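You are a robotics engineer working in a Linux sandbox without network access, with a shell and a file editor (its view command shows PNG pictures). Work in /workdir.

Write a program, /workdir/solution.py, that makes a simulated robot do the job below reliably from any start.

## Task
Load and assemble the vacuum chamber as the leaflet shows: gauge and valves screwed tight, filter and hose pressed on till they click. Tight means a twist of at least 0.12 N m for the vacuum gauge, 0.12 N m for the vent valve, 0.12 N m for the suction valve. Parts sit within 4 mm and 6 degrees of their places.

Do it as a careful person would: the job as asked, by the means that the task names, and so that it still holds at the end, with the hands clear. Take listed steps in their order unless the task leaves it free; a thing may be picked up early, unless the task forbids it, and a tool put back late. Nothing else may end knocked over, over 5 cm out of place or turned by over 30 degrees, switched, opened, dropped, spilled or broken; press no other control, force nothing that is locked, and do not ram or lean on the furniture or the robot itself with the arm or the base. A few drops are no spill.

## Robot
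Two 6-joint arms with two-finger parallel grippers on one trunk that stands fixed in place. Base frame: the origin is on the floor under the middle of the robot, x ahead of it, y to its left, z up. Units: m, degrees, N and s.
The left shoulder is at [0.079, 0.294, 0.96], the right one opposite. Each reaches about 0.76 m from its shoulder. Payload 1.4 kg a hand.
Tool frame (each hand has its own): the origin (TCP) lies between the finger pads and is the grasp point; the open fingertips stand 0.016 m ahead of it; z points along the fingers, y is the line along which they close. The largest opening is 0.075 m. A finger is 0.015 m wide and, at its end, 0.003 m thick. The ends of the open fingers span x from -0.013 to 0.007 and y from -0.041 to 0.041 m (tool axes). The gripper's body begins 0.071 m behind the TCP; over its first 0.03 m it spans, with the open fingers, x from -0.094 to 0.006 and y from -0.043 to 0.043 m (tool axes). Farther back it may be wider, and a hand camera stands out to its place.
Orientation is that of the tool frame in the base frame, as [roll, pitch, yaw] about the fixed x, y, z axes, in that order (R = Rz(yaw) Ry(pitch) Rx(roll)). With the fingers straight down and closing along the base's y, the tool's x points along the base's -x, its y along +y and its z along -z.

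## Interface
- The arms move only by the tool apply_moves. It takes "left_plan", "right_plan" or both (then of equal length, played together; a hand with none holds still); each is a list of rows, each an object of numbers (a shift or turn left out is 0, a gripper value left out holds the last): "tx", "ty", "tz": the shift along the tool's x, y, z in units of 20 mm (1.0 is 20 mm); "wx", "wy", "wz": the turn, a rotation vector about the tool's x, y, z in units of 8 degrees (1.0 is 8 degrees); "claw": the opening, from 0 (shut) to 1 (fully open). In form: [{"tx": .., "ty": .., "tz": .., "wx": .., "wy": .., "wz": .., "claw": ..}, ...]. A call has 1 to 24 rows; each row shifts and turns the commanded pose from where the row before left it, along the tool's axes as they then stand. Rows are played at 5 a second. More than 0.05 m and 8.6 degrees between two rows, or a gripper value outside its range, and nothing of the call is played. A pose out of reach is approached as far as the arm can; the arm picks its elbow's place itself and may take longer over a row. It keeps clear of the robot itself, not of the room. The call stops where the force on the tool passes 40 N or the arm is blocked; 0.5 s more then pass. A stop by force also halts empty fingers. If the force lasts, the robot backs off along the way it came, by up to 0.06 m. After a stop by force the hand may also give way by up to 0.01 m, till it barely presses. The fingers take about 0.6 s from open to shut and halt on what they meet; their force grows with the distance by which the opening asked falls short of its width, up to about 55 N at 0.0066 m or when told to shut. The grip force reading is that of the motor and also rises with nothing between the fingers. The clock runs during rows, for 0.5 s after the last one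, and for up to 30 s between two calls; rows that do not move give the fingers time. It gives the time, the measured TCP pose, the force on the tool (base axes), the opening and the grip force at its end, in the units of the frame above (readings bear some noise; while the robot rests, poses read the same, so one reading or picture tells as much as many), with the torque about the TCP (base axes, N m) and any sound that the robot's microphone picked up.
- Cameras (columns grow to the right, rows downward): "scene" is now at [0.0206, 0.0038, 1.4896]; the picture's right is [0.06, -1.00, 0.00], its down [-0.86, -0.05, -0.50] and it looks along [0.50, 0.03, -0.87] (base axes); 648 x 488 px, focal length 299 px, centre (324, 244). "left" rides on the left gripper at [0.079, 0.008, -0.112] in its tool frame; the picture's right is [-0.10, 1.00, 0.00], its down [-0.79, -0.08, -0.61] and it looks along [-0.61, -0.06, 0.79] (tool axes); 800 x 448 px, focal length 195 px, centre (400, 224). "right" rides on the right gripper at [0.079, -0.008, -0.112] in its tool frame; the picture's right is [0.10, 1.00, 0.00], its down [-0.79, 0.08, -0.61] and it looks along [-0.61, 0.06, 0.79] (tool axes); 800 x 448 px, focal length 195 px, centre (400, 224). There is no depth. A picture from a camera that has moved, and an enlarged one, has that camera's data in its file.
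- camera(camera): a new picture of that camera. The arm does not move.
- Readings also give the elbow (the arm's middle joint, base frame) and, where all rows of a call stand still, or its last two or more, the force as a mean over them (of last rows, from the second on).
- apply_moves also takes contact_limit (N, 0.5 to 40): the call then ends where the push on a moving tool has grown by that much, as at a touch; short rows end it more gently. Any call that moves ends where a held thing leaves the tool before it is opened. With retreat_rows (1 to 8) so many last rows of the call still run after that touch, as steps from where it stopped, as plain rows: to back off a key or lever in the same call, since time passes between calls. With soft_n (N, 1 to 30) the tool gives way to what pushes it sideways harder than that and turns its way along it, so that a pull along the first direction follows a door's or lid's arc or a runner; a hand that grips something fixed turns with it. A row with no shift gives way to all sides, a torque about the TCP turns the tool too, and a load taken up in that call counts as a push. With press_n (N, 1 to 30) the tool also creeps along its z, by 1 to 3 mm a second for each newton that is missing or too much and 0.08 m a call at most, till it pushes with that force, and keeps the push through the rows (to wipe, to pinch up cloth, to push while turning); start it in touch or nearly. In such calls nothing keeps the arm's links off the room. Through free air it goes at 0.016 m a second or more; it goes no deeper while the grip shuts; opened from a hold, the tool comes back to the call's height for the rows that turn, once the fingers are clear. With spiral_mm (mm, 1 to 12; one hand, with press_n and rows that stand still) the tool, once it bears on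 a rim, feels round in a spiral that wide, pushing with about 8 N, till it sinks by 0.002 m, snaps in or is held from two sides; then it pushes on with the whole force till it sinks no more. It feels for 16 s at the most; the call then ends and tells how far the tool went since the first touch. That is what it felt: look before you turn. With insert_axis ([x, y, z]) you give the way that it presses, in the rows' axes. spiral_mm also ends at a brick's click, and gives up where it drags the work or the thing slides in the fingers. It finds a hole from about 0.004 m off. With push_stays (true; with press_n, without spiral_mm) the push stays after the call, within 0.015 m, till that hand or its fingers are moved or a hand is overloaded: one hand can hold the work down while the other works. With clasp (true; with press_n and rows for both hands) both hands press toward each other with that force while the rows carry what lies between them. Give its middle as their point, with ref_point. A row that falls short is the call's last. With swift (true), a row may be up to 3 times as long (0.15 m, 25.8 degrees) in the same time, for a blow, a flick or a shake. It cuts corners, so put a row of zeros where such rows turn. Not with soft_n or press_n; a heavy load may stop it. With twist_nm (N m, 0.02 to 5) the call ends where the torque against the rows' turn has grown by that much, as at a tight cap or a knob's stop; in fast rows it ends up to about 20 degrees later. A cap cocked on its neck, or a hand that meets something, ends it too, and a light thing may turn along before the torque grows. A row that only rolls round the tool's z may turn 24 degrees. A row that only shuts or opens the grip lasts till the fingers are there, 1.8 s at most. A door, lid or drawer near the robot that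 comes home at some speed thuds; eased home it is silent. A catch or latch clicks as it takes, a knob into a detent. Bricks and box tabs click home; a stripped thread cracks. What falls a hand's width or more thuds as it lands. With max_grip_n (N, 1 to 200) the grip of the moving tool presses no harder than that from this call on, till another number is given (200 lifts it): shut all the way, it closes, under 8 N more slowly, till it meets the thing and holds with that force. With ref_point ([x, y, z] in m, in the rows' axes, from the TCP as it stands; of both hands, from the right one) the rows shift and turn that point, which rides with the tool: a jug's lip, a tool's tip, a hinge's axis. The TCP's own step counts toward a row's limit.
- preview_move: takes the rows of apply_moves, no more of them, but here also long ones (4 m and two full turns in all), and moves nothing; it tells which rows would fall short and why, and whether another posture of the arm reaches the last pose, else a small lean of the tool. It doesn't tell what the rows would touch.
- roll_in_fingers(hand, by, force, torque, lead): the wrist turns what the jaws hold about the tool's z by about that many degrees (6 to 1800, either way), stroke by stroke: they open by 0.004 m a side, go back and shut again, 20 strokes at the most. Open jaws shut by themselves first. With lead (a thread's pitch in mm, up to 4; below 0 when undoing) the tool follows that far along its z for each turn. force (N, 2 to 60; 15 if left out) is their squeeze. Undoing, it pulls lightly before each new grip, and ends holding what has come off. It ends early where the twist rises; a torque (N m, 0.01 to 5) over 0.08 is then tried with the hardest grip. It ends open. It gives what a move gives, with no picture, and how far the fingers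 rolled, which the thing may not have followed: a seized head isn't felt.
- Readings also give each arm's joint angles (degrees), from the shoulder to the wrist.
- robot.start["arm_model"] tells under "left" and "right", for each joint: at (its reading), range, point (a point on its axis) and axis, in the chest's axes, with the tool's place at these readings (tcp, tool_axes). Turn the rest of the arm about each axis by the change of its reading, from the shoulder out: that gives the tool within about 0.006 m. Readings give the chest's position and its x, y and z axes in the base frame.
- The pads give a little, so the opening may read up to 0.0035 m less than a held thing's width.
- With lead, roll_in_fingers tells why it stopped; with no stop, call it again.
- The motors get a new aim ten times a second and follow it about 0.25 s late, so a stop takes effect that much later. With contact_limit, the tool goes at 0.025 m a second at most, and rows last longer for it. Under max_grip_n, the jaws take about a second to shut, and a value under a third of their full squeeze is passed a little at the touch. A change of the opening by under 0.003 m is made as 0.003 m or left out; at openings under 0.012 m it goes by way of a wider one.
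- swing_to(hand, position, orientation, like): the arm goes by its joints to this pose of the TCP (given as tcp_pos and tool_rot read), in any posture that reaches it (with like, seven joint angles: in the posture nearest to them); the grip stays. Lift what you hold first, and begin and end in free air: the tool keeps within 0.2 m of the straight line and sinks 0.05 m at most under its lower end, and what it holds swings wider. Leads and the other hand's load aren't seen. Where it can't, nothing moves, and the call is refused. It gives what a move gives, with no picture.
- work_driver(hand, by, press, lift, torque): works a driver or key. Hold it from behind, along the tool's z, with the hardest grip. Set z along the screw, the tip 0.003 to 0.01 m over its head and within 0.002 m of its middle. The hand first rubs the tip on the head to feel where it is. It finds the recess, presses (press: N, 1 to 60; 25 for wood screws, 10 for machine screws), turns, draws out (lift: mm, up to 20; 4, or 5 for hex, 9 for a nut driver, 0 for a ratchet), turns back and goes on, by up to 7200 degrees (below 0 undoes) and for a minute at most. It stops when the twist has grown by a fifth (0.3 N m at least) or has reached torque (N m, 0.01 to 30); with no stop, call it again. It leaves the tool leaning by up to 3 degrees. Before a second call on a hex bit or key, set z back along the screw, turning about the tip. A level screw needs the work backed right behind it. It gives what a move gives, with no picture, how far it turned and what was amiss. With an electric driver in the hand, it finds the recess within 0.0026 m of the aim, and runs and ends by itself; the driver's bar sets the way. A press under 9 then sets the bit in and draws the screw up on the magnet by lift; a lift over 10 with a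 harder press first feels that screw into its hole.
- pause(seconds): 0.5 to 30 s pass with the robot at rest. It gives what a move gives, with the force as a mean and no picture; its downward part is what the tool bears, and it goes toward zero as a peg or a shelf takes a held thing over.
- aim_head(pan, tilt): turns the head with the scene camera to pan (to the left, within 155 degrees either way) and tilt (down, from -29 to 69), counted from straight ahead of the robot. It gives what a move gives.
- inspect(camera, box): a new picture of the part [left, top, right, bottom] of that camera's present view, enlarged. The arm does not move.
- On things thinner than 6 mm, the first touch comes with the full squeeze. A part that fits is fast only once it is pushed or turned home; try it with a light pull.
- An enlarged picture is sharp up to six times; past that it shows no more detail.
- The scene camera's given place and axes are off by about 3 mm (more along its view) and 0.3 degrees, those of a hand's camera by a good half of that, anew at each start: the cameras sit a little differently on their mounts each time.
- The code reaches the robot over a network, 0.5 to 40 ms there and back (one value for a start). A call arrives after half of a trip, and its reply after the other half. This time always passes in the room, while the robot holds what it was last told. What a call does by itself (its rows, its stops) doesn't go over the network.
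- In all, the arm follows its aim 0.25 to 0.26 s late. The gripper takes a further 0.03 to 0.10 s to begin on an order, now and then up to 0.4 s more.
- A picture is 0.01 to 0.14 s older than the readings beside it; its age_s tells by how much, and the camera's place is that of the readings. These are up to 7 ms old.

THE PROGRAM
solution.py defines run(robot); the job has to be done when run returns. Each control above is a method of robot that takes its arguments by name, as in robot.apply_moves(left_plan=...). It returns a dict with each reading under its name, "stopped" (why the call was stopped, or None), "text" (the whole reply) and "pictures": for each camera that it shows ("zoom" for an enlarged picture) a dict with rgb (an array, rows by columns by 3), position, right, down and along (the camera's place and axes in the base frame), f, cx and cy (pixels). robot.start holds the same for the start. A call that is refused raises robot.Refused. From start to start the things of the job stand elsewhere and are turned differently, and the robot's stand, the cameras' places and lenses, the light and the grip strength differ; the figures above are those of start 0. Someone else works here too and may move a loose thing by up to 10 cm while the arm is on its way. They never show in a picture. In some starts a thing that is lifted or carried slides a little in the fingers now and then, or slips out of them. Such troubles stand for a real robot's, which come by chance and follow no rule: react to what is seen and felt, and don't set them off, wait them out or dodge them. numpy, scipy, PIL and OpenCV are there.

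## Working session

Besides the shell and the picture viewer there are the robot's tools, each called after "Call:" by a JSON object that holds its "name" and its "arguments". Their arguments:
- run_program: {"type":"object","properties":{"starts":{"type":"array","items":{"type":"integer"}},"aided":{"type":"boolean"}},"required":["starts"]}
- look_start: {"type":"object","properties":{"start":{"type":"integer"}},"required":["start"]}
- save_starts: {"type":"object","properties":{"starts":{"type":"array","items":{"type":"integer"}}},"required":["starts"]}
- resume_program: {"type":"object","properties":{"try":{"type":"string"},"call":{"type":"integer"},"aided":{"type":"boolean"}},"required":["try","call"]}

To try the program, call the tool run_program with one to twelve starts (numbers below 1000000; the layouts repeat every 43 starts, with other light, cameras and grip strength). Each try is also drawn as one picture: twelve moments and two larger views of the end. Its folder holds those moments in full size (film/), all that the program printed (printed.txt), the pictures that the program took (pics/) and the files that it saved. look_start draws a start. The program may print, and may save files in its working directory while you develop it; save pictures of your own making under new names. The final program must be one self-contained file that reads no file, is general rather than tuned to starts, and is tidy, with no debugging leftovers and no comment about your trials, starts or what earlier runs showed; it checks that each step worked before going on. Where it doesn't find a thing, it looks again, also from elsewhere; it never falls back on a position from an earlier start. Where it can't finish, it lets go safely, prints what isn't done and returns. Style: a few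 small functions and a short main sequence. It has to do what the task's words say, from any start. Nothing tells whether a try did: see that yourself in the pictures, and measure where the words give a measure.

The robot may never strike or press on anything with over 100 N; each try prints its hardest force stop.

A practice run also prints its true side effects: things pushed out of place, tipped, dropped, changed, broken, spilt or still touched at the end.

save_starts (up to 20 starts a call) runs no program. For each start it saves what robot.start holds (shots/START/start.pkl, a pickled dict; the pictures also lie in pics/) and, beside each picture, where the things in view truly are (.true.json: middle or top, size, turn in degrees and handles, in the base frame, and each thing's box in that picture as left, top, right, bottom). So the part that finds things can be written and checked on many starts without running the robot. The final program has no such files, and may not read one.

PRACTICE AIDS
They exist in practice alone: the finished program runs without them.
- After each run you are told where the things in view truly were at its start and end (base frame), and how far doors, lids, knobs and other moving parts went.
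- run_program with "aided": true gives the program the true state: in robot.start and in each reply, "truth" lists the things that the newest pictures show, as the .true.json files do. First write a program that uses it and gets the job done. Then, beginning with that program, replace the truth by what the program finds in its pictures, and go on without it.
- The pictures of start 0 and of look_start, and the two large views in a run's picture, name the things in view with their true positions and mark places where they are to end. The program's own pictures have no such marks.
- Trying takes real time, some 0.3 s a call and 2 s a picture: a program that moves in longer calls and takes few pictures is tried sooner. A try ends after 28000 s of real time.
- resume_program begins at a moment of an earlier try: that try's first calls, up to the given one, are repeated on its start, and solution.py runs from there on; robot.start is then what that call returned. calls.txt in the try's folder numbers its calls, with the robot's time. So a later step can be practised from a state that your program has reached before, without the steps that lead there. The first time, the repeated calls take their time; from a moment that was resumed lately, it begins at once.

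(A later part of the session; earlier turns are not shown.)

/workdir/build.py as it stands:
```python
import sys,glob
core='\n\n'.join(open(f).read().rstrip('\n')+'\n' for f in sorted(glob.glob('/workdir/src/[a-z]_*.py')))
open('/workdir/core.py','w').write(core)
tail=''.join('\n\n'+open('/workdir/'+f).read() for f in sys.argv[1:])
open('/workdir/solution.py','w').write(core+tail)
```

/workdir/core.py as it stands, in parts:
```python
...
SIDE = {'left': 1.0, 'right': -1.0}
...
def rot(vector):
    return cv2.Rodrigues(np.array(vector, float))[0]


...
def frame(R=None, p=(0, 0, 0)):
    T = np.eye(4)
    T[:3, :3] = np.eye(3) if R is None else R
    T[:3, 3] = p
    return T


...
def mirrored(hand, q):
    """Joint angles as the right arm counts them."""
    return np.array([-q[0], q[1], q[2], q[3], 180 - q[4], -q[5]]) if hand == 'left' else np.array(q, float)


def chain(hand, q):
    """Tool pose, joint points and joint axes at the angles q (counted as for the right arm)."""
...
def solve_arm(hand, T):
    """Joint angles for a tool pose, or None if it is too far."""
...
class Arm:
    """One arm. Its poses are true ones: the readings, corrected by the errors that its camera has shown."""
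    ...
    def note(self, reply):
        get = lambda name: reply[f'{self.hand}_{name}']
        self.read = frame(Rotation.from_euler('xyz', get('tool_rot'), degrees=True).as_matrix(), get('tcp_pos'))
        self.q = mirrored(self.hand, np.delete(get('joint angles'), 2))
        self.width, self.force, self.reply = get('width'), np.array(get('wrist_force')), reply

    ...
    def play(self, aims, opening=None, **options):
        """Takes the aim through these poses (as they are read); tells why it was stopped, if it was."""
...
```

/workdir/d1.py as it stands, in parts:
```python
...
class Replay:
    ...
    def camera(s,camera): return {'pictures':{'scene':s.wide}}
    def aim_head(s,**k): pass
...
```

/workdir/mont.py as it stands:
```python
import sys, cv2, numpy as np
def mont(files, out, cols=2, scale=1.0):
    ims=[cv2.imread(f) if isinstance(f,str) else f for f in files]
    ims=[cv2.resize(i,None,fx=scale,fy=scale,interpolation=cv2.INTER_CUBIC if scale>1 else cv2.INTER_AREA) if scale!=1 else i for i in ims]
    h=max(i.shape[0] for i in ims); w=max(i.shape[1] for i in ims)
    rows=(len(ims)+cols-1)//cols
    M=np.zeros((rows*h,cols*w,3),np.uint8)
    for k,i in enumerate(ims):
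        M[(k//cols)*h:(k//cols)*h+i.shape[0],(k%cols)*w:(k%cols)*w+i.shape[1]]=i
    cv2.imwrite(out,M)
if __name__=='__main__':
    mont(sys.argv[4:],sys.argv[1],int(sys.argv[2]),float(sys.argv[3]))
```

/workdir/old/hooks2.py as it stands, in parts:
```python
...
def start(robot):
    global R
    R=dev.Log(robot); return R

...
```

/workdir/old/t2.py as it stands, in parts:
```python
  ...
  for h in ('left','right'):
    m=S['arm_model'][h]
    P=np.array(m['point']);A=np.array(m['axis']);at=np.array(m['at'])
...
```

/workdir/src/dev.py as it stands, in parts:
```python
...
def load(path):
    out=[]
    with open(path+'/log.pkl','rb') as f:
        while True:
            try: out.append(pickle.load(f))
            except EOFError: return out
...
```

View /workdir/v/m.jpg

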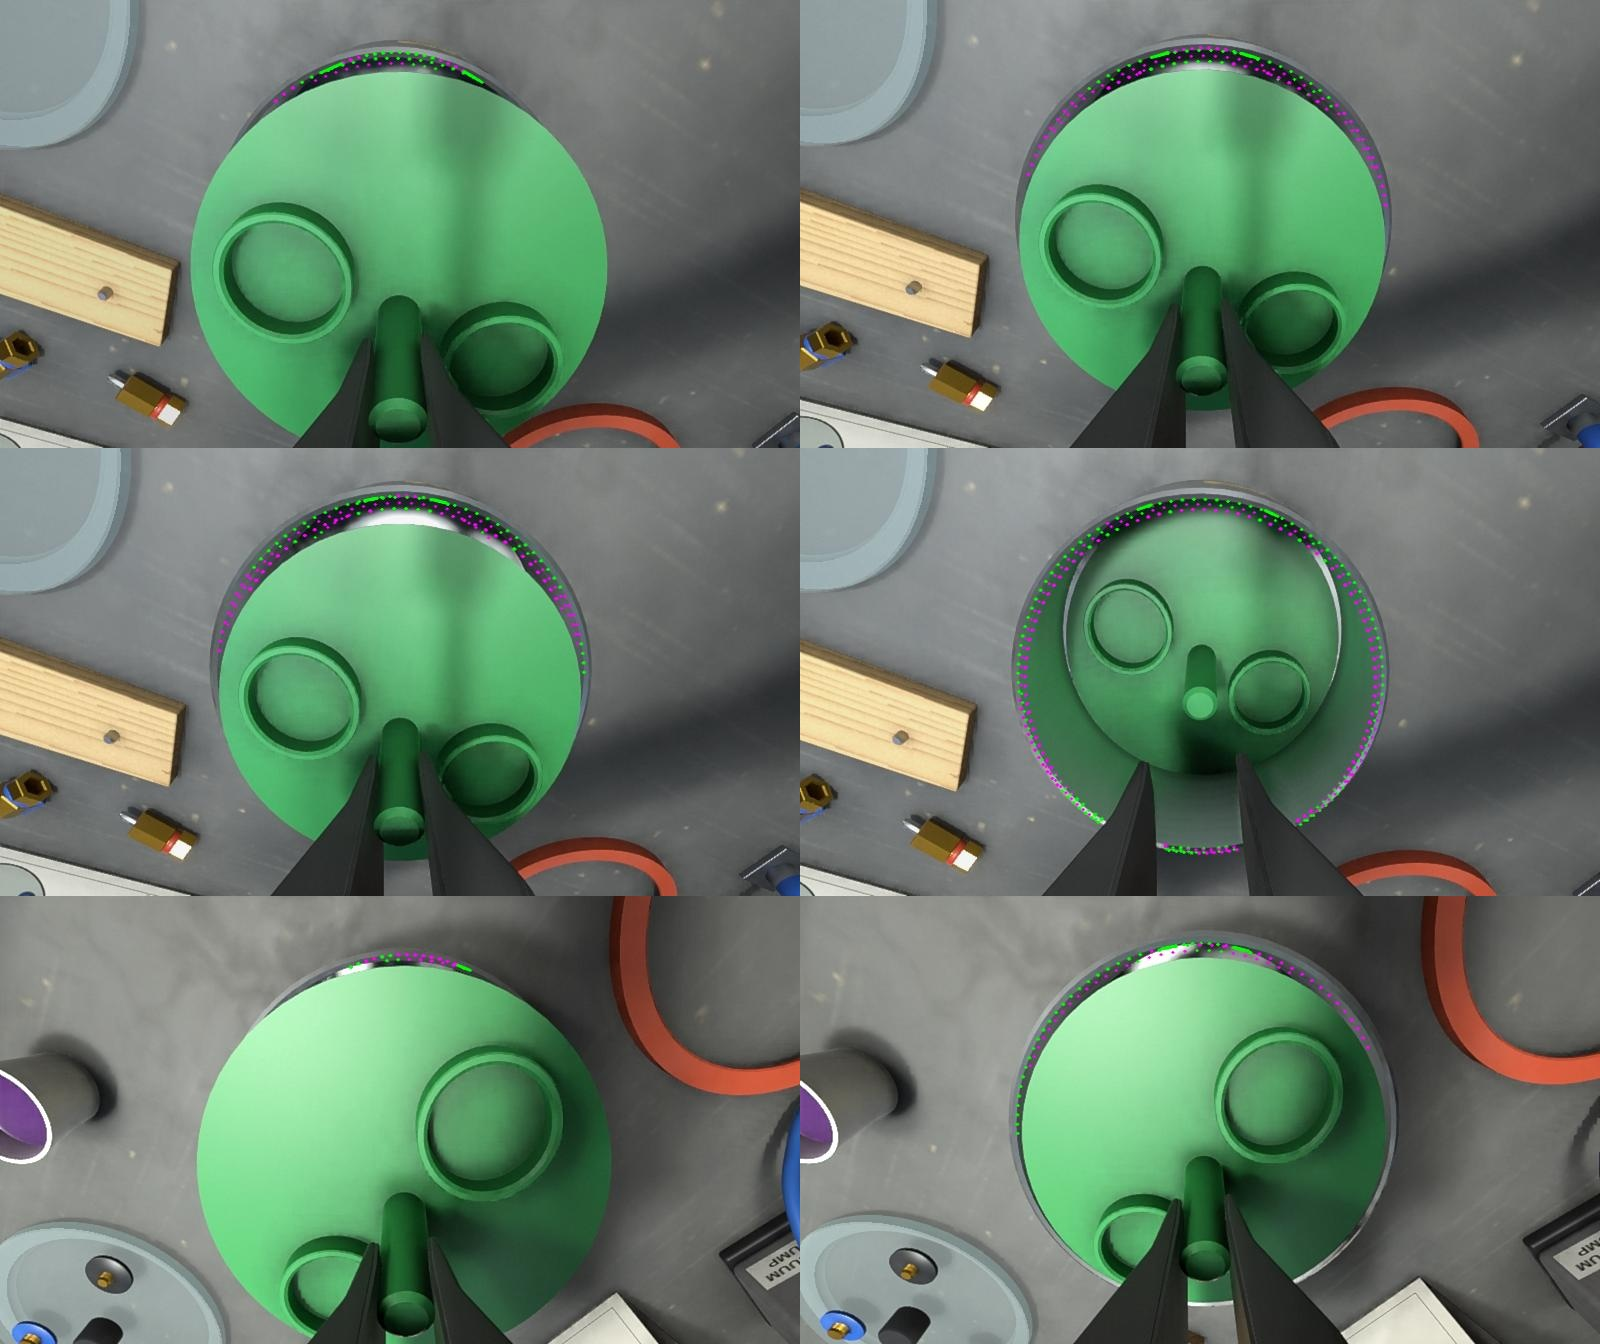

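```bash
cd /workdir; df -h /workdir | tail -1; cut -c1-170 runs/026_start0/out.txt | grep -v "inspect_load" | sed -n 8,90p
```

```text
/dev/vda        252G  4.6G   77G   6% /
[32 65s] > pick
[34 69s]  < inspect_part left carrier ('f0034_part_carrier.jpg [0.69]', '[-3.1 -8.3 -0.3] tilt 0/0')
[38 74s] > line_up left pot
[41 78s]   TROUBLE in inspect_chamber the pot is not where it was
[41 78s]  < inspect_chamber left pot ('f0041_base_pot.jpg [0.05]', '[-4.2 -7.3  2.5] tilt 0/0', 'yaw -92.2/-92.0', 'rel [ 20.4  35.1 129.5]')
[41 78s]  TROUBLE in line_up the pot is not where it was
[41 78s] > clear_hands
[42 79s]  > put_back left
[42 79s]   TROUBLE in put_back the left arm finds no free way
[56 88s] < survey carr 7 gask 7 pump ? leaf 15 firs 6 seco 6 lid 7 pot 7 hold 10 gaug 7 suct 7 vent 10 filt 8 coup 11
[56 88s] STATE 56 carrier
[56 88s] > approach carrier
[59 120s]  < inspect_part right carrier ('f0059_part_carrier.jpg [0.65]', '[-4.4 -4.4  1.6] tilt 0/0')
[59 120s] < approach carrier right [584. -45. 798.] pitch 30 yaw 25 cost 0.5 open 39 hold [ 0.  0. 57.] -> right [440.  20. 803.] pitch 30 yaw 13
[59 120s] > pick
[61 124s]  < inspect_part right carrier ('f0061_part_carrier.jpg [0.68]', '[-4.3 -4.   1.8] tilt 0/0')
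[65 129s] > line_up right pot
[68 133s]  < inspect_chamber right pot ('f0068_base_pot.jpg [0.33]', '[-2.9 -5.7  1.5] tilt 0/0', 'yaw -92.2/-92.0', 'rel [  2.8  -4.4 120.7]')
[72 140s]  < inspect_chamber right pot ('f0072_base_pot.jpg [0.38]', '[-3.4 -3.3  1.5] tilt 0/0', 'yaw -92.2/-92.0', 'rel [ 2.   0.7 90.4]')
[77 151s]  < inspect_chamber right pot ('f0077_base_pot.jpg [0.35]', '[-3.  -2.6  0.3] tilt 0/0', 'yaw -92.2/-92.0', 'rel [-0.4 -0.5 93. ]')
[82 161s]  < inspect_chamber right pot ('f0082_base_pot.jpg [0.47]', '[-3.4 -2.   1.9] tilt 0/0', 'yaw -92.2/-92.0', None)
[83 161s] < sits right carrier pot (True, 'f0083_sits_carrier.jpg [0.42]', '[-5.4 -3.9  0.7] tilt 1/0', array([-1.5, -0.7,  1.3]))
[83 161s] DONE carrier
[85 167s] STATE 85 first cup
[85 167s] > approach first cup
[87 171s]  < inspect_part left first cup ('f0087_part_first_cup.jpg [0.87]', '[-3.5 -5.6  0.2] tilt 0/0')
[87 171s] < approach first cup left [380. 432. 790.] pitch -0 yaw 75 cost 0.3 open 67 hold [ 0.  0. 50.] -> left [438.  65. 800.] pitch -1 yaw -94
[87 171s] > pick
[90 179s]  < inspect_part left first cup ('f0090_part_first_cup.jpg [0.86]', '[-3.8 -4.9  0.1] tilt 0/0')
[94 185s] > line_up left carrier
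[98 191s]  < inspect_chamber left carrier ('f0098_base_carrier.jpg [0.5]', '[-2.  -7.9  3.5] tilt 1/0', 'yaw 91.3/91.0', 'rel [ 44.9   3.4 105. ]')
[102 199s]  < inspect_chamber left carrier ('f0102_base_carrier.jpg [0.5]', '[-0.8 -6.1  2.4] tilt 1/0', 'yaw 92.8/91.0', 'rel [41.  -0.7 22.5]')
[106 207s]  < inspect_chamber left carrier ('f0106_base_carrier.jpg [0.5]', '[-1.7 -6.9  2.8] tilt 0/0', 'yaw 92.4/91.0', 'rel [42.9 -0.5 19.8]')
[111 212s]  < inspect_chamber left carrier ('f0111_base_carrier.jpg [0.49]', '[-1.6 -7.1  3. ] tilt 1/0', 'yaw 91.8/91.0', None)
[112 212s] < sits left first cup carrier (True, 'f0112_sits_first_cup.jpg [0.85]', '[-1.9 -6.7  4.7] tilt 0/0', array([-0.4, -1. ,  1.7]))
[112 212s] DONE first cup
[113 218s] STATE 113 second cup
[113 218s] > approach second cup
[115 226s]  < inspect_part right second cup ('f0115_part_second_cup.jpg [0.86]', '[-0.1 -5.7  2. ] tilt 0/0')
[115 226s] < approach second cup right [309. -66. 791.] pitch -0 yaw 105 cost 0.3 open 67 hold [ 0.  0. 50.] -> right [444. -22. 802.] pitch 1 yaw 97
[115 226s] > pick
[118 236s]  < inspect_part right second cup ('f0118_part_second_cup.jpg [0.81]', '[-0.9 -5.   2.1] tilt 1/0')
[122 242s] > line_up right carrier
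[122 242s]  TROUBLE in line_up a pose is out of the right arm's reach
[122 242s] > clear_hands
[123 244s]  > put_back right
[141 259s] < survey gask 7 pump ? leaf 15 seco 6 lid 7 pot 7 hold 8 gaug 7 suct 7 vent 10 filt 8 coup 11
[141 259s] STATE 141 second cup
[141 259s] > approach second cup
[144 295s]  < inspect_part left second cup ('f0144_part_second_cup.jpg [0.86]', '[ -2.8 -10.2   5.6] tilt 1/0')
[144 295s] < approach second cup left [304. -73. 795.] pitch 0 yaw -60 cost 0.4 open 67 hold [ 0.  0. 50.] -> left [446.  62. 802.] pitch -0 yaw -94
[144 295s] > pick
[146 301s]  < inspect_part left second cup ('f0146_part_second_cup.jpg [0.8]', '[ -3.  -10.6   5.8] tilt 1/0')
[150 308s] > line_up left carrier
[153 311s]  < inspect_chamber left carrier ('f0153_base_carrier.jpg [0.44]', '[ 0.3 -6.6  5.8] tilt 1/0', 'yaw -91.8/91.0', 'rel [-42.4  -3.   92. ]')
[161 333s]  < inspect_chamber left carrier ('f0161_base_carrier.jpg [0.59]', '[-1.2 -8.5  1.1] tilt 1/0', 'yaw -93.1/91.0', 'rel [-49.3  -1.9  36.1]')
[169 355s]  < inspect_chamber left carrier ('f0169_base_carrier.jpg [0.69]', '[-2.7 -8.5 -6.7] tilt 1/0', 'yaw -93.3/90.0', 'rel [-46.1  -3.   38.1]')
[170 359s]  TROUBLE in line_up the left hand was stopped
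[170 359s] > clear_hands
[171 360s]  > put_back left
[190 380s] < survey gask 7 pump ? leaf 15 seco 13 lid 7 pot 10 hold 8 gaug 7 suct 7 vent 10 filt 8 coup 11
[190 380s] STATE 190 second cup
[190 380s] > approach second cup
[193 415s]   TROUBLE in inspect_part the second cup is not where it was
[193 415s]  < inspect_part left second cup ('f0193_part_second_cup.jpg [0.05]', '[11.  -7.1  0.7] tilt 0/0')
[193 415s]  TROUBLE in approach the second cup is not where it was
[193 415s] < approach ? TypeError("'NoneType' object is not subscriptable")
[193 415s] > clear_hands
[207 427s] < survey gask 7 pump ? leaf 15 seco 13 lid 7 pot 7 hold 8 gaug 7 suct 7 vent 10 filt 8 coup 11
[207 427s] STATE 207 second cup
[207 427s] > approach second cup
[210 459s]   TROUBLE in inspect_part the second cup is not where it was
[210 459s]  < inspect_part left second cup ('f0210_part_second_cup.jpg [0.04]', '[10.9 -7.1  0.7] tilt 0/0')
[210 459s]  TROUBLE in approach the second cup is not where it was
[210 459s] < approach ? TypeError("'NoneType' object is not subscriptable")
[210 459s] > clear_hands
[224 470s] < survey gask 7 pump ? leaf 15 seco 13 lid 7 pot 7 hold 8 gaug 7 suct 7 vent 10 filt 8 coup 11
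[224 470s] STATE 224 second cup
[224 470s] > approach second cup
[227 501s]   TROUBLE in inspect_part the second cup is not where it was
[227 501s]  < inspect_part left second cup ('f0227_part_second_cup.jpg [0.04]', '[10.9 -7.1  0.7] tilt 0/0')
[227 501s]  TROUBLE in approach the second cup is not where it was
[227 501s] < approach ? TypeError("'NoneType' object is not subscriptable")
```

```bash
cd /workdir; cut -c1-170 runs/026_start0/out.txt | sed -n 1,14p; python mont.py v/m.jpg 2 0.7 runs/026_start0/f0038_load_carrier.jpg runs/026_start0/f0040_load_carrier.jpg runs/026_start0/f0041_base_pot.jpg runs/026_start0/f0098_base_carrier.jpg;  python - <<'E'
import sys; sys.path.insert(0,'src'); import dev
L=dev.load('runs/026_start0')
for e in L[36:46]:
    r=e['reply']; print(e['n'],e['call'],len(e['args'].get('left_plan',[])),r.get('time_s'),r.get('stopped'),r.get('left_tcp_pos'),r.get('left_width'),[ (t['centre'],t['tilt']) for t in (r.get('truth') or []) if t['name']=='cup carrier'])
E
```

```text
[12 6s] < survey carr 7 gask 7 pump ? leaf ? firs 6 seco 6 lid 7 pot 8 hold 7 gaug 7 suct 6 vent 10 filt 8 coup 6
[21 46s] < calibrate left (array([-0.3, -0.4, -0.1,  4.4, -2.1,  3.4]), array([-1.1, -4.3,  3.4]))
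[30 62s] < calibrate right (array([ 0.5, -0.6, -0.8, -0. ,  1.1, -0. ]), array([-0.2, -4.9,  1.8]))
[30 62s] STATE 30 carrier
[30 62s] > approach carrier
[32 65s]  < inspect_part left carrier ('f0032_part_carrier.jpg [0.69]', '[-3.4 -7.1  0.1] tilt 0/0')
[32 65s] < approach carrier left [345. 210. 796.] pitch -0 yaw 12 cost 0.3 open 39 hold [ 0.  0. 57.] -> left [437.  20. 803.] pitch 0 yaw -2
[32 65s] > pick
[34 69s]  < inspect_part left carrier ('f0034_part_carrier.jpg [0.69]', '[-3.1 -8.3 -0.3] tilt 0/0')
[38 74s]  < inspect_load left ('f0038_load_carrier.jpg [0.65]', '[-3.6 -7.3  1.1] tilt 1/0', 'w 15.0')
[38 74s] > line_up left pot
[40 78s]  < inspect_load left ('f0040_load_carrier.jpg [0.62]', '[  9.9 -16.2  22.1] tilt 9/5', 'w 15.0')
[41 78s]   TROUBLE in inspect_chamber the pot is not where it was
[41 78s]  < inspect_chamber left pot ('f0041_base_pot.jpg [0.05]', '[-4.2 -7.3  2.5] tilt 0/0', 'yaw -92.2/-92.0', 'rel [ 20.4  35.1 129.5]')
36 apply_moves 2 73.2 None [0.3452, 0.2092, 0.7949] 0.015 [([0.348, 0.217, 0.774], 0)]
37 apply_moves 5 74.8 None [0.3451, 0.2098, 0.8342] 0.015 [([0.348, 0.217, 0.812], 0)]
38 inspect 0 None None None None [([0.348, 0.217, 0.812], 0)]
39 apply_moves 13 78.3 None [0.462, -0.0024, 0.9265] 0.015 [([0.458, 0.017, 0.881], 5)]
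40 inspect 0 None None None None [([0.458, 0.017, 0.881], 5)]
41 inspect 0 None None None None [([0.46, 0.016, 0.884], 6)]
42 apply_moves 2 79.5 None [0.487, -0.0165, 0.9392] 0.015 [([0.484, 0.0, 0.895], 13)]
43 apply_moves 1 80.2 None [0.4921, -0.0184, 0.9357] 0.015 [([0.491, -0.004, 0.901], 15)]
44 apply_moves 2 81.4 None [0.4954, -0.0218, 0.9441] 0.0271 [([0.589, -0.04, 0.777], 3)]
45 apply_moves 1 82.1 None [0.4952, -0.0206, 0.9306] 0.0271 [([0.588, -0.041, 0.774], 0)]
```

View /workdir/v/m.jpg

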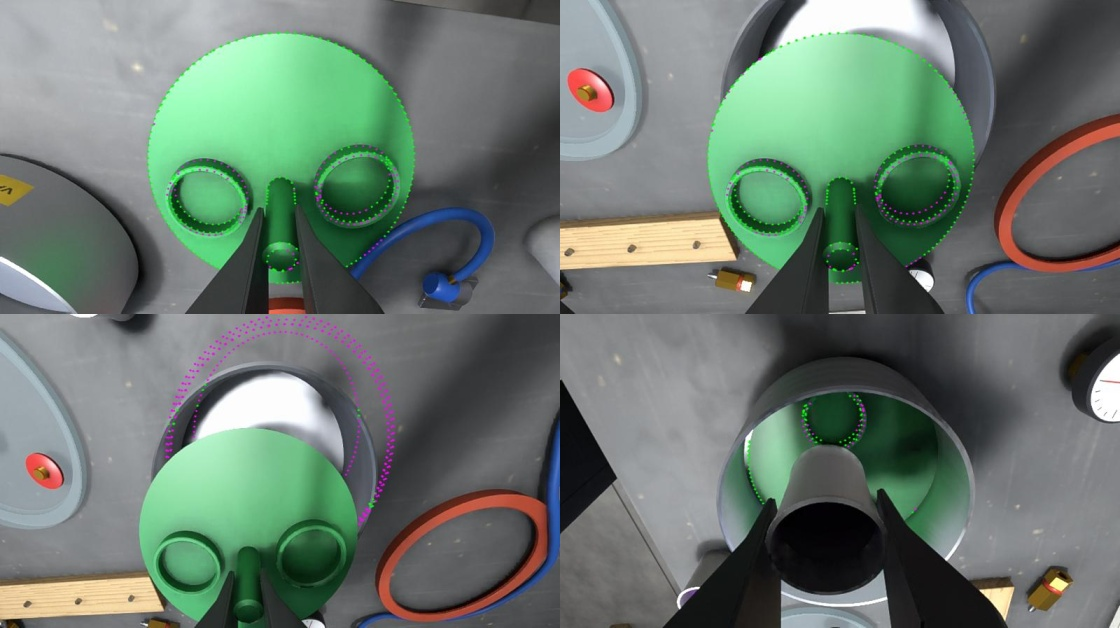

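```bash
cd /workdir; python - <<'E'
import sys; sys.path.insert(0,'src'); import dev
from core import *
L=dev.load('runs/026_start0')
for e in L[37:46]:
    r=e['reply']
    if e['call']=='apply_moves':
        print(e['n'],r['left_joint angles'],r['left_tool_rot'],r['left_wrist_force'],r['left_moment'],[l for l in r['text'].split('\n') if not l.startswith(('left_','right_','chest','head','time'))])
r=L[37]['reply']; T=frame(Rotation.from_euler('xyz',r['left_tool_rot'],degrees=True).as_matrix(),r['left_tcp_pos'])
for row in L[39]['args']['left_plan']:
    T=T@frame(rot(np.radians(8)*np.array([row['wx'],row['wy'],row['wz']])),0.02*np.array([row['tx'],row['ty'],row['tz']]))
    print(T[:3,3].round(3),Rotation.from_matrix(T[:3,:3]).as_euler('xyz',degrees=True).round(),solve_arm('left',T).round())
E
```

```text
37 [12.3, 19.1, 0.0, 116.7, 40.2, 87.7, 27.7] [-176.1, 2.4, -164.6] [0.1, -0.1, -2.2] [0.01, -0.02, 0.05] ["left joints allow a turn about the tool's z of: [150.0, -90.0]"]
39 [33.4, 56.3, 0.0, 33.4, 77.6, 88.1, 35.4] [-171.1, 9.3, -177.5] [-4.8, 3.4, -4.4] [-0.34, -0.47, 0.0] ["left joints allow a turn about the tool's z of: [0.0, -80.0]"]
42 [33.3, 58.3, 0.0, 27.5, 74.7, 88.2, 35.4] [-167.0, 14.8, -176.4] [-6.6, 4.6, -4.8] [-0.33, -0.41, -0.01] ["left joints allow a turn about the tool's z of: [10.0, -80.0]"]
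43 [33.2, 59.4, 0.0, 26.3, 74.1, 88.4, 35.4] [-166.7, 15.4, -176.2] [-0.9, 0.7, -1.1] [-0.07, -0.1, 0.04] ["left joints allow a turn about the tool's z of: [10.0, -80.0]"]
44 [33.3, 58.7, 0.0, 25.9, 73.3, 88.4, 35.5] [-165.5, 16.9, -175.9] [-4.5, 3.0, -1.8] [-0.09, -0.15, 0.01] ["left joints allow a turn about the tool's z of: [10.0, -80.0]"]
45 [33.2, 59.1, 0.0, 28.1, 72.0, 88.5, 35.5] [-166.4, 15.9, -176.1] [-20.1, 13.1, -9.1] [-0.13, -0.11, -0.01] ["left joints allow a turn about the tool's z of: [0.0, -80.0]"]
[0.345 0.21  0.858] [-177.    2. -164.] [-12.  17. 113.  47.  92. -28.]
[0.346 0.21  0.889] [-177.    2. -164.] [-12.  15. 109.  53.  92. -28.]
[0.343 0.211 0.921] [-177.    2. -164.] [-12.  12. 104.  60.  92. -28.]
[0.362 0.193 0.927] [-177.    2. -166.] [-15.  17.  97.  63.  92. -29.]
[0.379 0.173 0.931] [-177.    2. -168.] [-17.  22.  90.  66.  92. -30.]
[0.393 0.153 0.933] [-177.    2. -169.] [-19.  26.  83.  68.  92. -30.]
[0.406 0.131 0.934] [-177.    2. -171.] [-22.  31.  75.  71.  92. -31.]
[0.415 0.109 0.934] [-177.    2. -172.] [-24.  36.  68.  73.  92. -32.]
[0.422 0.087 0.932] [-177.    1. -174.] [-26.  40.  61.  76.  92. -33.]
[0.426 0.064 0.928] [-176.    1. -175.] [-29.  45.  54.  78.  92. -34.]
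[0.428 0.042 0.924] [-176.    1. -177.] [-31.  50.  46.  81.  92. -34.]
[0.426 0.02  0.918] [-176.    1. -178.] [-33.  54.  39.  83.  92. -35.]
[0.431 0.017 0.918] [-176.    1. -178.] [-33.  57.  33.  86.  92. -35.]
```

```bash
cd /workdir; cat > q1.py <<'E'
import sys,glob; sys.path.insert(0,'src'); import dev
from core import *
rows=[]
for path in sorted(glob.glob(sys.argv[1])):
    try: L=dev.load(path)
    except Exception: continue
    if not L or L[0]['reply'].get('time_s',1)>0: continue
    read=lambda r,h: frame(Rotation.from_euler('xyz',r[h+'_tool_rot'],degrees=True).as_matrix(),r[h+'_tcp_pos'])
    aim={h:read(L[0]['reply'],h) for h in SIDE}
    for e in L[1:]:
        r=e['reply']
        if e['call']!='apply_moves':
            if e['call'] in('swing_to','roll_in_fingers'): aim={h:read(r,h) for h in SIDE}
            continue
        for h in SIDE:
            if h+'_plan' not in e['args']: continue
            T=aim[h]
            for row in e['args'][h+'_plan']:
                T=T@frame(rot(np.radians(8)*np.array([row.get(k,0) for k in('wx','wy','wz')])),0.02*np.array([row.get(k,0) for k in('tx','ty','tz')]))
            aim[h]=T
            if r['stopped'] or 'out of reach' in r['text']: aim[h]=read(r,h); continue
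            qc=solve_arm(h,T); q=mirrored(h,np.delete(r[h+'_joint angles'],2))
            if qc is not None: rows.append((path,e['n'],h,qc,q-qc,r[h+'_wrist_force']))
print(len(rows))
last=None
for path,n,h,qc,d,F in rows:
    if (np.abs(d).max()>3 or qc[3]>82 or qc[2]<30) and (path,n//6)!=last: print(path[5:],n,h,qc.round(),d.round(1),F); last=(path,n//6)
E
python q1.py 'runs/02[4-6]*' | head -70
```

```text
668
026_start0 39 left [-34.  57.  31.  87.  92. -35.] [ 0.2 -1.2  2.2 -9.6  0.  -0.1] [-4.8, 3.4, -4.4]
026_start0 42 left [-33.  60.  25.  83.  92. -35.] [ 0.2 -1.5  2.8 -8.7  0.   0. ] [-6.6, 4.6, -4.8]
026_start0 78 right [ 43.  45.  87.  21. 103.  26.] [ 0.5 -2.3 -1.3  5.2  0.2 -0.3] [-0.4, -0.2, 9.7]
026_start0 155 left [-36.  51.  73.  53.  92.  52.] [-0.3 -2.8 -1.4  4.  -1.2 -0.5] [-6.1, 3.3, 9.9]
026_start0 156 left [-36.  52.  73.  52.  92.  52.] [-0.3 -3.  -2.2  5.4 -1.4 -0.6] [0.7, -1.0, 14.1]
026_start0 162 left [-34.  51.  79.  43.  98.  56.] [-0.3 -5.5 -2.7  8.9 -2.8 -1. ] [-1.3, -0.2, 22.1]
026_start0 171 left [-35.  49.  78.  44.  99.  56.] [-0.  -3.6 -0.8  8.4 -3.6 -1.3] [-8.2, 6.0, 17.4]
026_start0 191 left [-36.  40.  47.  81.  92.  -0.] [ 0.3 -1.9  3.8 -2.8  0.5 -0.3] [-6.0, 4.1, -3.1]
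026_start0 208 left [-36.  40.  47.  81.  92.  -0.] [ 0.2 -1.7  3.3 -2.6  0.4 -0.4] [-5.3, 4.5, -1.9]
026_start0 225 left [-36.  40.  47.  81.  92.  -0.] [ 0.  -2.   3.8 -3.   0.5 -0.4] [-4.2, 3.9, -3.5]
026_start0 242 left [-36.  40.  47.  81.  92.  -0.] [ 0.3 -2.1  3.7 -2.8  0.4 -0.3] [-5.2, 3.3, -2.9]
026_start0 247 left [-57.  56.  41.  77.  92.  -1.] [ 0.1 -1.9  3.1 -2.8  0.1  0.1] [-2.7, 2.9, -1.5]
026_start0 259 left [-36.  40.  47.  81.  92.  -0.] [ 0.2 -1.6  3.2 -2.6  0.4 -0.4] [-2.9, 1.7, -3.1]
026_start0 264 left [-56.  56.  40.  78.  92.  -0.] [ 0.  -1.9  3.6 -3.1 -0.   0.1] [-4.6, 8.3, -2.5]
026_start0 276 left [-36.  40.  47.  81.  92.  -0.] [ 0.3 -2.5  4.6 -3.2  0.4 -0.3] [-2.2, 2.5, -0.7]
026_start0 293 left [-36.  40.  47.  81.  92.  -0.] [ 0.2 -2.2  3.9 -3.2  0.6 -0.6] [1.7, 0.0, -0.1]
026_start0 298 left [-57.  55.  42.  76.  92.  -1.] [ 0.1 -1.9  3.2 -2.9  0.1  0.1] [-2.1, 2.7, -1.0]
026_start11 77 left [-36.  47.  70.  61.  90.  61.] [-0.3 -3.7 -2.4  3.8 -0.6 -0.3] [-1.1, -2.0, 13.3]
026_start11 84 left [-37.  45.  43.  87.  89.  60.] [ 0.1 -1.1  1.5 -1.7  0.2  0.1] [-4.9, 3.5, -1.3]
026_start11 168 right [ 44.  64.  28.  67. 110.  47.] [-0.2 -1.3  1.7 -1.4 -0.2 -0.1] [-3.0, -4.6, -0.3]
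026_start16 41 left [-44.  51.  43.  84.  92.   1.] [ 0.1 -0.2  0.1 -0.1 -0.   0. ] [-5.0, 6.2, -4.0]
026_start16 70 left [-44.  56.  40.  84.  91.   1.] [-0.1 -1.7  2.7 -1.9 -0.2 -0.2] [0.3, -0.1, -1.5]
026_start16 100 left [-44.  51.  43.  84.  92.   0.] [-0.1 -1.3  1.9 -1.  -0.   0.2] [-5.8, 5.7, -4.1]
026_start16 132 left [-45.  60.  40.  83.  91.  -0.] [-0.2 -2.2  0.2 -1.   0.2 -0.3] [4.4, -2.5, 6.6]
026_start16 139 left [-45.  69.  50.  74.  88.   0.] [-0.1 -4.4 -1.6 -0.7  2.  -0.3] [-2.1, 1.9, 11.3]
026_start16 144 left [-44.  73.  40.  87.  86.   1.] [-0.  -2.6 -1.7 -2.5  1.   0.3] [-4.4, 5.9, 8.5]
026_start4 50 left [-29.  43.  92.  47.  92. -63.] [-0.  -2.9 -1.   4.2  2.   0.1] [-0.2, 0.7, 9.2]
026_start4 88 left [-30.  43.  94.  43.  90. -65.] [-0.4 -4.2 -1.5  5.8  2.1  0.1] [0.0, 2.0, 15.9]
026_start4 132 left [-25.  43.  78.  65.  99. -58.] [-0.3 -3.5 -0.5  2.   0.4 -0.3] [1.4, -0.3, 9.9]
026_start9 95 left [-27.  42.  59.  83.  91. -77.] [ 0.5 -0.2  0.9 -0.4 -0.3  0.5] [-6.2, 3.0, -2.9]
026_start9 96 left [-27.  50.  48.  87.  90. -99.] [ 0.2 -0.9  2.  -1.  -0.4  0.5] [-3.2, 2.3, -2.4]
```

```bash
cd /workdir; cat > solution.py <<'E'
def run(robot):
    def show(r): print(r['time_s'],r['left_joint angles'],r['left_tcp_pos'],r['left_wrist_force'],r['left_moment'],[(t['centre'],t['tilt']) for t in r.get('truth') or [] if t['name']=='cup carrier'])
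    for s in (0.5,0.5,1,3):
        show(robot.pause(seconds=s))
    robot.aim_head(pan=10,tilt=45)
    robot.camera(camera='scene')
    show(robot.apply_moves(left_plan=[{}]*3))
    show(robot.apply_moves(left_plan=[{'tx':0.5}]*3))
    show(robot.apply_moves(left_plan=[{'tx':-0.5}]*3))
E
```

```text
(no output)
```

Call:
{"name": "resume_program", "arguments": {"try": "026_start0", "call": 39, "aided": true}}

```text
start 0: the program ran to its end; ended at 90 s after 9 calls; force stops 0; side effects: vc carrier is still touched; picture: runs/027_start0/film.png
truly, at the start (base frame, m): chamber pot middle [0.442, 0.027, 0.782], turned -92.0 degrees; cup carrier middle [0.348, 0.217, 0.774], turned 102.0 degrees; silicone cup middle [0.383, 0.438, 0.769], turned 147.0 degrees; silicone cup middle [0.309, -0.06, 0.769], turned 124.0 degrees; rim gasket middle [0.567, 0.249, 0.747], turned -91.0 degrees; chamber lid middle [0.377, -0.215, 0.76], turned 85.0 degrees; vacuum gauge middle [0.621, 0.072, 0.764], turned -149.0 degrees; vent valve middle [0.636, -0.146, 0.75], turned -26.0 degrees; suction valve middle [0.614, -0.382, 0.756], turned -19.0 degrees; air filter middle [0.519, -0.394, 0.749], turned 116.0 degrees; hose coupler middle [0.433, 0.371, 0.757], turned 164.0 degrees; vacuum hose middle [0.551, 0.272, 0.758]; fittings holder middle [0.564, -0.257, 0.752], turned -92.0 degrees
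truly, at the end (base frame, m): chamber pot middle [0.442, 0.027, 0.782], turned -92.0 degrees; cup carrier middle [0.457, 0.012, 0.886], turned 88.0 degrees; silicone cup middle [0.383, 0.438, 0.769], turned 147.0 degrees; silicone cup middle [0.309, -0.06, 0.769], turned 124.0 degrees; rim gasket middle [0.567, 0.249, 0.747], turned -91.0 degrees; chamber lid middle [0.377, -0.215, 0.76], turned 85.0 degrees; vacuum gauge middle [0.621, 0.072, 0.764], turned -149.0 degrees; vent valve middle [0.636, -0.146, 0.75], turned -26.0 degrees; suction valve middle [0.614, -0.382, 0.756], turned -19.0 degrees; air filter middle [0.519, -0.394, 0.749], turned 116.0 degrees; hose coupler middle [0.423, 0.375, 0.751], turned -9.0 degrees; vacuum hose middle [0.55, 0.272, 0.758]; fittings holder middle [0.564, -0.257, 0.752], turned -92.0 degrees; leaflet middle [0.818, -0.093, 0.873], turned -89.0 degrees; glue bottle middle [0.0, -0.92, 0.987], turned -80.0 degrees; vacuum pump middle [0.807, 0.222, 0.809], turned -91.0 degrees
79.3 [33.5, 56.3, 0.0, 32.9, 77.6, 88.2, 35.4] [0.4629, -0.0034, 0.9283] [-7.0, 5.4, -4.5] [-0.38, -0.52, 0.0] [([0.469, 0.01, 0.899], 9)]
80.3 [33.5, 56.4, 0.0, 32.9, 77.6, 88.2, 35.4] [0.4629, -0.0034, 0.9283] [-8.5, 6.1, -4.2] [-0.37, -0.5, 0.0] [([0.469, 0.01, 0.899], 9)]
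81.8 [33.5, 56.4, 0.0, 32.8, 77.6, 88.2, 35.4] [0.463, -0.0035, 0.9283] [-6.9, 4.6, -3.9] [-0.31, -0.53, -0.01] [([0.469, 0.01, 0.899], 9)]
85.3 [33.5, 56.4, 0.0, 32.8, 77.6, 88.2, 35.4] [0.4631, -0.0037, 0.9284] [-6.4, 4.5, -5.2] [-0.37, -0.52, -0.02] [([0.469, 0.01, 0.899], 9)]
87.7 [33.5, 56.4, 0.0, 32.7, 77.6, 88.2, 35.4] [0.4632, -0.0037, 0.9284] [-6.4, 4.2, -4.5] [-0.34, -0.51, 0.02] [([0.469, 0.009, 0.899], 9)]
88.8 [35.5, 47.7, 0.0, 51.0, 78.1, 88.2, 37.3] [0.4038, 0.0155, 0.9191] [7.1, -4.9, -0.2] [0.0, 0.05, -0.01] [([0.423, 0.021, 0.91], 3)]
89.9 [33.7, 56.5, 0.0, 32.6, 78.1, 88.2, 35.8] [0.4607, -0.0048, 0.9287] [-8.0, 4.6, -5.2] [-0.33, -0.46, 0.02] [([0.457, 0.012, 0.886], 6)]
```

```bash
cd /workdir; python - <<'E'
import sys,pickle,glob; sys.path.insert(0,'src'); import dev
from core import *
def tau(h,j,F,M):
    q=mirrored(h,np.delete(j,2)); T,P,A=chain(h,q)
    return np.array([a@(np.cross(T[:3,3]-p,F)+M) for p,a in zip(P,A)]).round(2)
print(tau('left',[33.5,56.4,0,32.8,77.6,88.2,35.4],[-6.9,4.6,-3.9],[-0.31,-0.53,-0.01]))
print(tau('left',[35.5,47.7,0,51,78.1,88.2,37.3],[7.1,-4.9,-0.2],[0,0.05,-0.01]))
L=dev.load('runs/026_start0')
for n in (42,191,247):
    r=L[n]['reply']; print(n,tau('left',r['left_joint angles'],r['left_wrist_force'],r['left_moment']),r['left_joint angles'],r['text'][-200:].replace('\n','|'))
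for s in (0,16):
    m=dev.load('runs/026_start%d'%s)[0]['reply']['arm_model']['left']; print([ (j['at'],j['range']) for j in m['joints']] if 'joints' in m else m)
for path in sorted(glob.glob('runs/02[4-6]*')):
    L=dev.load(path); print(path,[max(e['reply'][h+'_joint angles'][4] for e in L if h+'_joint angles' in e['reply']) for h in SIDE],end='; ')
E
```

```text
[-0.25  1.54  1.89  1.46 -0.09  0.27]
[ 0.32 -0.23 -1.8  -2.04 -0.01 -0.22]
42 [-0.14  2.1   2.13  1.61 -0.04  0.25] [33.3, 58.3, 0.0, 27.5, 74.7, 88.2, 35.4]  1.224]|left joints allow a turn about the tool's z of: [10.0, -80.0]|chest position: [0.0, -0.0001, 0.9601]|chest axes: [[1.0, 0.0, 0.0], [0.0, 1.0, 0.0], [0.0, 0.0, 1.0]]|head pan, tilt: [0.1, 60.0]
191 [-0.12  1.05  2.07  1.79  0.04 -0.03] [36.0, 37.7, 0.0, 50.9, 78.1, 87.8, 0.5] s allow a turn about the tool's z of: [120.0, -120.0]|chest position: [0.0, -0.0001, 0.9601]|chest axes: [[1.0, 0.0, 0.0], [0.0, 1.0, 0.0], [0.0, 0.0, 1.0]]|head pan, tilt: [0.1, 60.0]|stops so far: 1
247 [-0.34  0.88  1.17  0.89  0.07 -0.01] [56.5, 53.8, 0.0, 44.2, 74.2, 87.8, 0.5] s allow a turn about the tool's z of: [120.0, -120.0]|chest position: [0.0, -0.0001, 0.9601]|chest axes: [[1.0, 0.0, 0.0], [0.0, 1.0, 0.0], [0.0, 0.0, 1.0]]|head pan, tilt: [0.1, 60.0]|stops so far: 1
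{'at': [16.38, 13.47, 0.0, 90.49, 75.45, 90.38, 16.38], 'range': [[-148.0, 173.0], [-88.0, 118.0], [0.0, 0.0], [2.0, 175.0], [-88.0, 88.0], [2.0, 178.0], [-118.0, 118.0]], 'point': [[0.06, 0.3, -0.0409], [0.0792, 0.2943, 0.0], [0.0792, 0.2943, 0.0], [0.1382, 0.277, 0.2567], [0.3802, 0.2059, 0.2559], [0.4188, 0.1945, 0.1823], [0.3814, 0.2058, 0.1466]], 'axis': [[0.0, 0.0, -1.0], [0.282, 0.9594, 0.0], [0.0, 0.0, 0.0], [0.282, 0.9594, 0.0], [0.282, 0.9594, 0.0], [0.9594, -0.282, 0.0104], [-0.0119, -0.0034, 0.9999]], 'slides': [False, False, False, False, False, False, False], 'tcp': [0.3389, 0.2062, 0.0151], 'tool_axes': [[-0.9999, 0.0, -0.0119], [-0.0001, 1.0, 0.0034], [0.0119, 0.0034, -0.9999]]}
{'at': [32.89, 18.66, 0.0, 83.83, 77.03, 89.59, 32.72], 'range': [[-148.0, 173.0], [-88.0, 118.0], [0.0, 0.0], [2.0, 175.0], [-88.0, 88.0], [2.0, 178.0], [-118.0, 118.0]], 'point': [[0.06, 0.3, -0.0409], [0.0768, 0.2891, 0.0], [0.0768, 0.2891, 0.0], [0.1477, 0.2433, 0.2501], [0.3595, 0.1063, 0.2557], [0.3932, 0.0846, 0.1821], [0.3601, 0.1056, 0.1464]], 'axis': [[0.0, 0.0, -1.0], [0.543, 0.8397, 0.0], [0.0, 0.0, 0.0], [0.543, 0.8397, 0.0], [0.543, 0.8397, 0.0], [0.8397, -0.543, 0.0084], [-0.0031, 0.0106, 0.9999]], 'slides': [False, False, False, False, False, False, False], 'tcp': [0.3165, 0.1044, 0.0153], 'tool_axes': [[-1.0, 0.003, -0.0031], [0.003, 0.9999, -0.0106], [0.0031, -0.0106, -0.9999]]}Traceback (most recent call last):
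  File "<stdin>", line 14, in <module>
  File "/workdir/src/dev.py", line 25, in load
    with open(path+'/log.pkl','rb') as f:
         ~~~~^^^^^^^^^^^^^^^^^^^^^^
FileNotFoundError: [Errno 2] No such file or directory: 'runs/024_start0/log.pkl'
```

```bash
cd /workdir; cat > x6.py <<'E'
def run(robot):
    for h in SIDE:
        robot.start=robot.pause(seconds=0.5); robot.start['pictures']={k:robot.camera(camera=k)['pictures'][k] for k in SIDE}
        a=Arm(robot,h)
        for q in ([-30*SIDE[h]*-1,20,80,70,90,0],[30*SIDE[h],20,80,76,90,0],[30*SIDE[h],20,80,82,90,0],[30*SIDE[h],20,80,87,90,0],[30*SIDE[h],20,80,87,90,80],[30*SIDE[h],40,47,81,90,0],[30*SIDE[h],57,31,87,90,0],[30*SIDE[h],57,31,70,90,0]):
            s=a.play([chain(h,np.array(q,float))[0]]); d=(a.q-q).round(1); a.note(robot.pause(seconds=1))
            print(h,q,d,(a.q-q).round(1),s)
E
python build.py x6.py
```

```text
(no output)
```

Call:
{"name": "resume_program", "arguments": {"try": "026_start0", "call": 30}}

```text
start 0: the program ran to its end; ended at 111 s after 38 calls; force stops 0; side effects: none; picture: runs/028_start0/film.png
truly, at the start (base frame, m): chamber pot middle [0.442, 0.027, 0.782], turned -92.0 degrees; cup carrier middle [0.348, 0.217, 0.774], turned 102.0 degrees; silicone cup middle [0.383, 0.438, 0.769], turned 147.0 degrees; silicone cup middle [0.309, -0.06, 0.769], turned 124.0 degrees; rim gasket middle [0.567, 0.249, 0.747], turned -91.0 degrees; chamber lid middle [0.377, -0.215, 0.76], turned 85.0 degrees; vacuum gauge middle [0.621, 0.072, 0.764], turned -149.0 degrees; vent valve middle [0.636, -0.146, 0.75], turned -26.0 degrees; suction valve middle [0.614, -0.382, 0.756], turned -19.0 degrees; air filter middle [0.519, -0.394, 0.749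], turned 116.0 degrees; hose coupler middle [0.433, 0.371, 0.757], turned 164.0 degrees; vacuum hose middle [0.551, 0.272, 0.758]; fittings holder middle [0.564, -0.257, 0.752], turned -92.0 degrees
truly, at the end (base frame, m): chamber pot middle [0.442, 0.027, 0.782], turned -92.0 degrees; cup carrier middle [0.348, 0.217, 0.774], turned 102.0 degrees; silicone cup middle [0.383, 0.438, 0.769], turned 147.0 degrees; silicone cup middle [0.309, -0.06, 0.769], turned 124.0 degrees; rim gasket middle [0.567, 0.249, 0.747], turned -91.0 degrees; chamber lid middle [0.377, -0.215, 0.76], turned 85.0 degrees; vacuum gauge middle [0.621, 0.072, 0.764], turned -149.0 degrees; vent valve middle [0.636, -0.146, 0.75], turned -26.0 degrees; suction valve middle [0.614, -0.382, 0.756], turned -19.0 degrees; air filter middle [0.519, -0.394, 0.749], turned 116.0 degrees; hose coupler middle [0.433, 0.371, 0.757], turned 164.0 degrees; vacuum hose middle [0.551, 0.272, 0.758]; fittings holder middle [0.564, -0.257, 0.752], turned -92.0 degrees; gloss paint tin middle [0.855, 0.685, 0.799], turned -60.0 degrees
left [30.0, 20, 80, 70, 90, 0] [ 0.  -1.   0.3  0.  -0.2 -0.6] [ 0.  -1.   0.3  0.  -0.1 -0.4] None
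left [30.0, 20, 80, 76, 90, 0] [ 0.1 -0.9  0.1  0.1 -0.1 -0.3] [ 0.1 -0.9  0.1  0.1 -0.1 -0.3] None
left [30.0, 20, 80, 82, 90, 0] [ 0.  -0.9  0.1  0.2 -0.2 -0.2] [ 0.  -0.9  0.1  0.2 -0.2 -0.2] None
left [30.0, 20, 80, 87, 90, 0] [ 0.1 -0.9  0.1 -1.3 -0.2 -0. ] [ 0.1 -0.8  0.1 -1.3 -0.2 -0. ] None
left [30.0, 20, 80, 87, 90, 80] [-0.4 -0.1 -0.1 -1.4  0.  -0.2] [-0.4 -0.1  0.  -1.3  0.  -0.2] None
left [30.0, 40, 47, 81, 90, 0] [-0.1 -1.2  0.1  0.1  0.4  0.5] [-0.1 -1.2  0.1  0.1  0.5  0.5] None
left [30.0, 57, 31, 87, 90, 0] [-0.1 -2.8  3.1 -7.4  0.2  0.2] [-0.1 -2.7  2.6 -7.4  0.2  0.2] None
left [30.0, 57, 31, 70, 90, 0] [-0.2  0.2 -0.9  0.7  0.4  0.1] [-0.1  0.2 -0.8  0.8  0.4  0.1] None
right [-30.0, 20, 80, 70, 90, 0] [ 0.1 -0.7 -0.1 -0.1  0.1  0.2] [ 0.3 -0.7 -0.1 -0.1  0.1  0.2] None
right [-30.0, 20, 80, 76, 90, 0] [ 0.3 -0.5 -0.2  0.1  0.   0.1] [ 0.3 -0.6 -0.2  0.1  0.   0.1] None
right [-30.0, 20, 80, 82, 90, 0] [ 0.2 -0.5 -0.3  0.  -0.1  0.2] [ 0.2 -0.4 -0.3  0.1 -0.1  0.2] None
right [-30.0, 20, 80, 87, 90, 0] [ 0.3 -0.4 -0.3  0.1 -0.1  0. ] [ 0.2 -0.4 -0.3  0.2 -0.1  0. ] None
right [-30.0, 20, 80, 87, 90, 80] [ 0.1  0.2 -0.2  0.  -0.1 -0.1] [ 0.1  0.2 -0.2  0.  -0.1 -0.1] None
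right [-30.0, 40, 47, 81, 90, 0] [ 0.3 -0.7 -0.1  0.4  0.2  0.4] [ 0.3 -0.7 -0.1  0.4  0.3  0.5] None
right [-30.0, 57, 31, 87, 90, 0] [ 0.2  0.  -1.6  1.   0.1  0.1] [ 0.2  0.  -1.6  1.   0.1  0.1] None
right [-30.0, 57, 31, 70, 90, 0] [ 0.4  0.4 -1.3  1.   0.1  0. ] [ 0.3  0.5 -1.1  0.8  0.1  0. ] None
```

```bash
cd /workdir; cat > x6.py <<'E'
def run(robot):
    h='left'
    robot.start=robot.pause(seconds=0.5); robot.start['pictures']={k:robot.camera(camera=k)['pictures'][k] for k in SIDE}
    a=Arm(robot,h)
    for q in ([30,40,55,70,90,0],[30,57,31,70,90,0],[30,57,31,76,90,0],[30,57,31,80,90,0],[30,57,31,83,90,0],[30,57,31,85,90,0],[30,57,31,87,90,0],[30,50,40,70,90,0],[30,50,40,83,90,0],[30,50,40,87,90,0],[30,45,50,87,90,0],[30,45,50,60,90,0],[30,57,31,83,90,0],[30,45,50,60,90,0],[30,65,22,60,90,0]):
        s=a.play([chain(h,np.array(q,float))[0]]); d=(a.q-q).round(1)
        print(q[1:4],d[1:4],s or '')
E
python build.py x6.py
```

```text
(no output)
```

Call:
{"name": "resume_program", "arguments": {"try": "026_start0", "call": 30}}

```text
start 0: the program ran to its end; ended at 78 s after 18 calls; force stops 0; side effects: none; picture: runs/029_start0/film.png
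truly, at the start (base frame, m): chamber pot middle [0.442, 0.027, 0.782], turned -92.0 degrees; cup carrier middle [0.348, 0.217, 0.774], turned 102.0 degrees; silicone cup middle [0.383, 0.438, 0.769], turned 147.0 degrees; silicone cup middle [0.309, -0.06, 0.769], turned 124.0 degrees; rim gasket middle [0.567, 0.249, 0.747], turned -91.0 degrees; chamber lid middle [0.377, -0.215, 0.76], turned 85.0 degrees; vacuum gauge middle [0.621, 0.072, 0.764], turned -149.0 degrees; vent valve middle [0.636, -0.146, 0.75], turned -26.0 degrees; suction valve middle [0.614, -0.382, 0.756], turned -19.0 degrees; air filter middle [0.519, -0.394, 0.749], turned 116.0 degrees; hose coupler middle [0.433, 0.371, 0.757], turned 164.0 degrees; vacuum hose middle [0.551, 0.272, 0.758]; fittings holder middle [0.564, -0.257, 0.752], turned -92.0 degrees
truly, at the end (base frame, m): chamber pot middle [0.442, 0.027, 0.782], turned -92.0 degrees; cup carrier middle [0.348, 0.217, 0.774], turned 102.0 degrees; silicone cup middle [0.383, 0.438, 0.769], turned 147.0 degrees; silicone cup middle [0.309, -0.06, 0.769], turned 124.0 degrees; rim gasket middle [0.567, 0.249, 0.747], turned -91.0 degrees; chamber lid middle [0.377, -0.215, 0.76], turned 85.0 degrees; vacuum gauge middle [0.621, 0.072, 0.764], turned -149.0 degrees; vent valve middle [0.636, -0.146, 0.75], turned -26.0 degrees; suction valve middle [0.614, -0.382, 0.756], turned -19.0 degrees; air filter middle [0.519, -0.394, 0.749], turned 116.0 degrees; hose coupler middle [0.433, 0.371, 0.757], turned 164.0 degrees; gloss paint tin middle [0.855, 0.685, 0.799], turned -60.0 degrees; vacuum hose middle [0.551, 0.272, 0.758]; glue bottle middle [0.0, -0.92, 0.987], turned -80.0 degrees; vacuum pump middle [0.807, 0.222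, 0.809], turned -91.0 degrees
[40, 55, 70] [-1.4  1.1 -0.3] 
[57, 31, 70] [-3.1  2.8 -2.2] 
[57, 31, 76] [-1.6  2.7 -0.9] 
[57, 31, 80] [-1.4  1.9 -1. ] 
[57, 31, 83] [-1.1  2.3 -3.4] 
[57, 31, 85] [-1.5  1.7 -5.7] 
[57, 31, 87] [-1.4  1.9 -7.5] 
[50, 40, 70] [ 0.1 -0.8  0.6] 
[50, 40, 83] [-0.3  0.5 -1.5] 
[50, 40, 87] [-0.3 -0.7 -5.3] 
[45, 50, 87] [-0.4  0.2 -3.8] 
[45, 50, 60] [-0.5  0.4  0.2] 
[57, 31, 83] [-2.2  1.6 -3.7] 
[45, 50, 60] [ 0.  -0.3  0.8] 
[65, 22, 60] [-3.2  3.4 -2. ]
```

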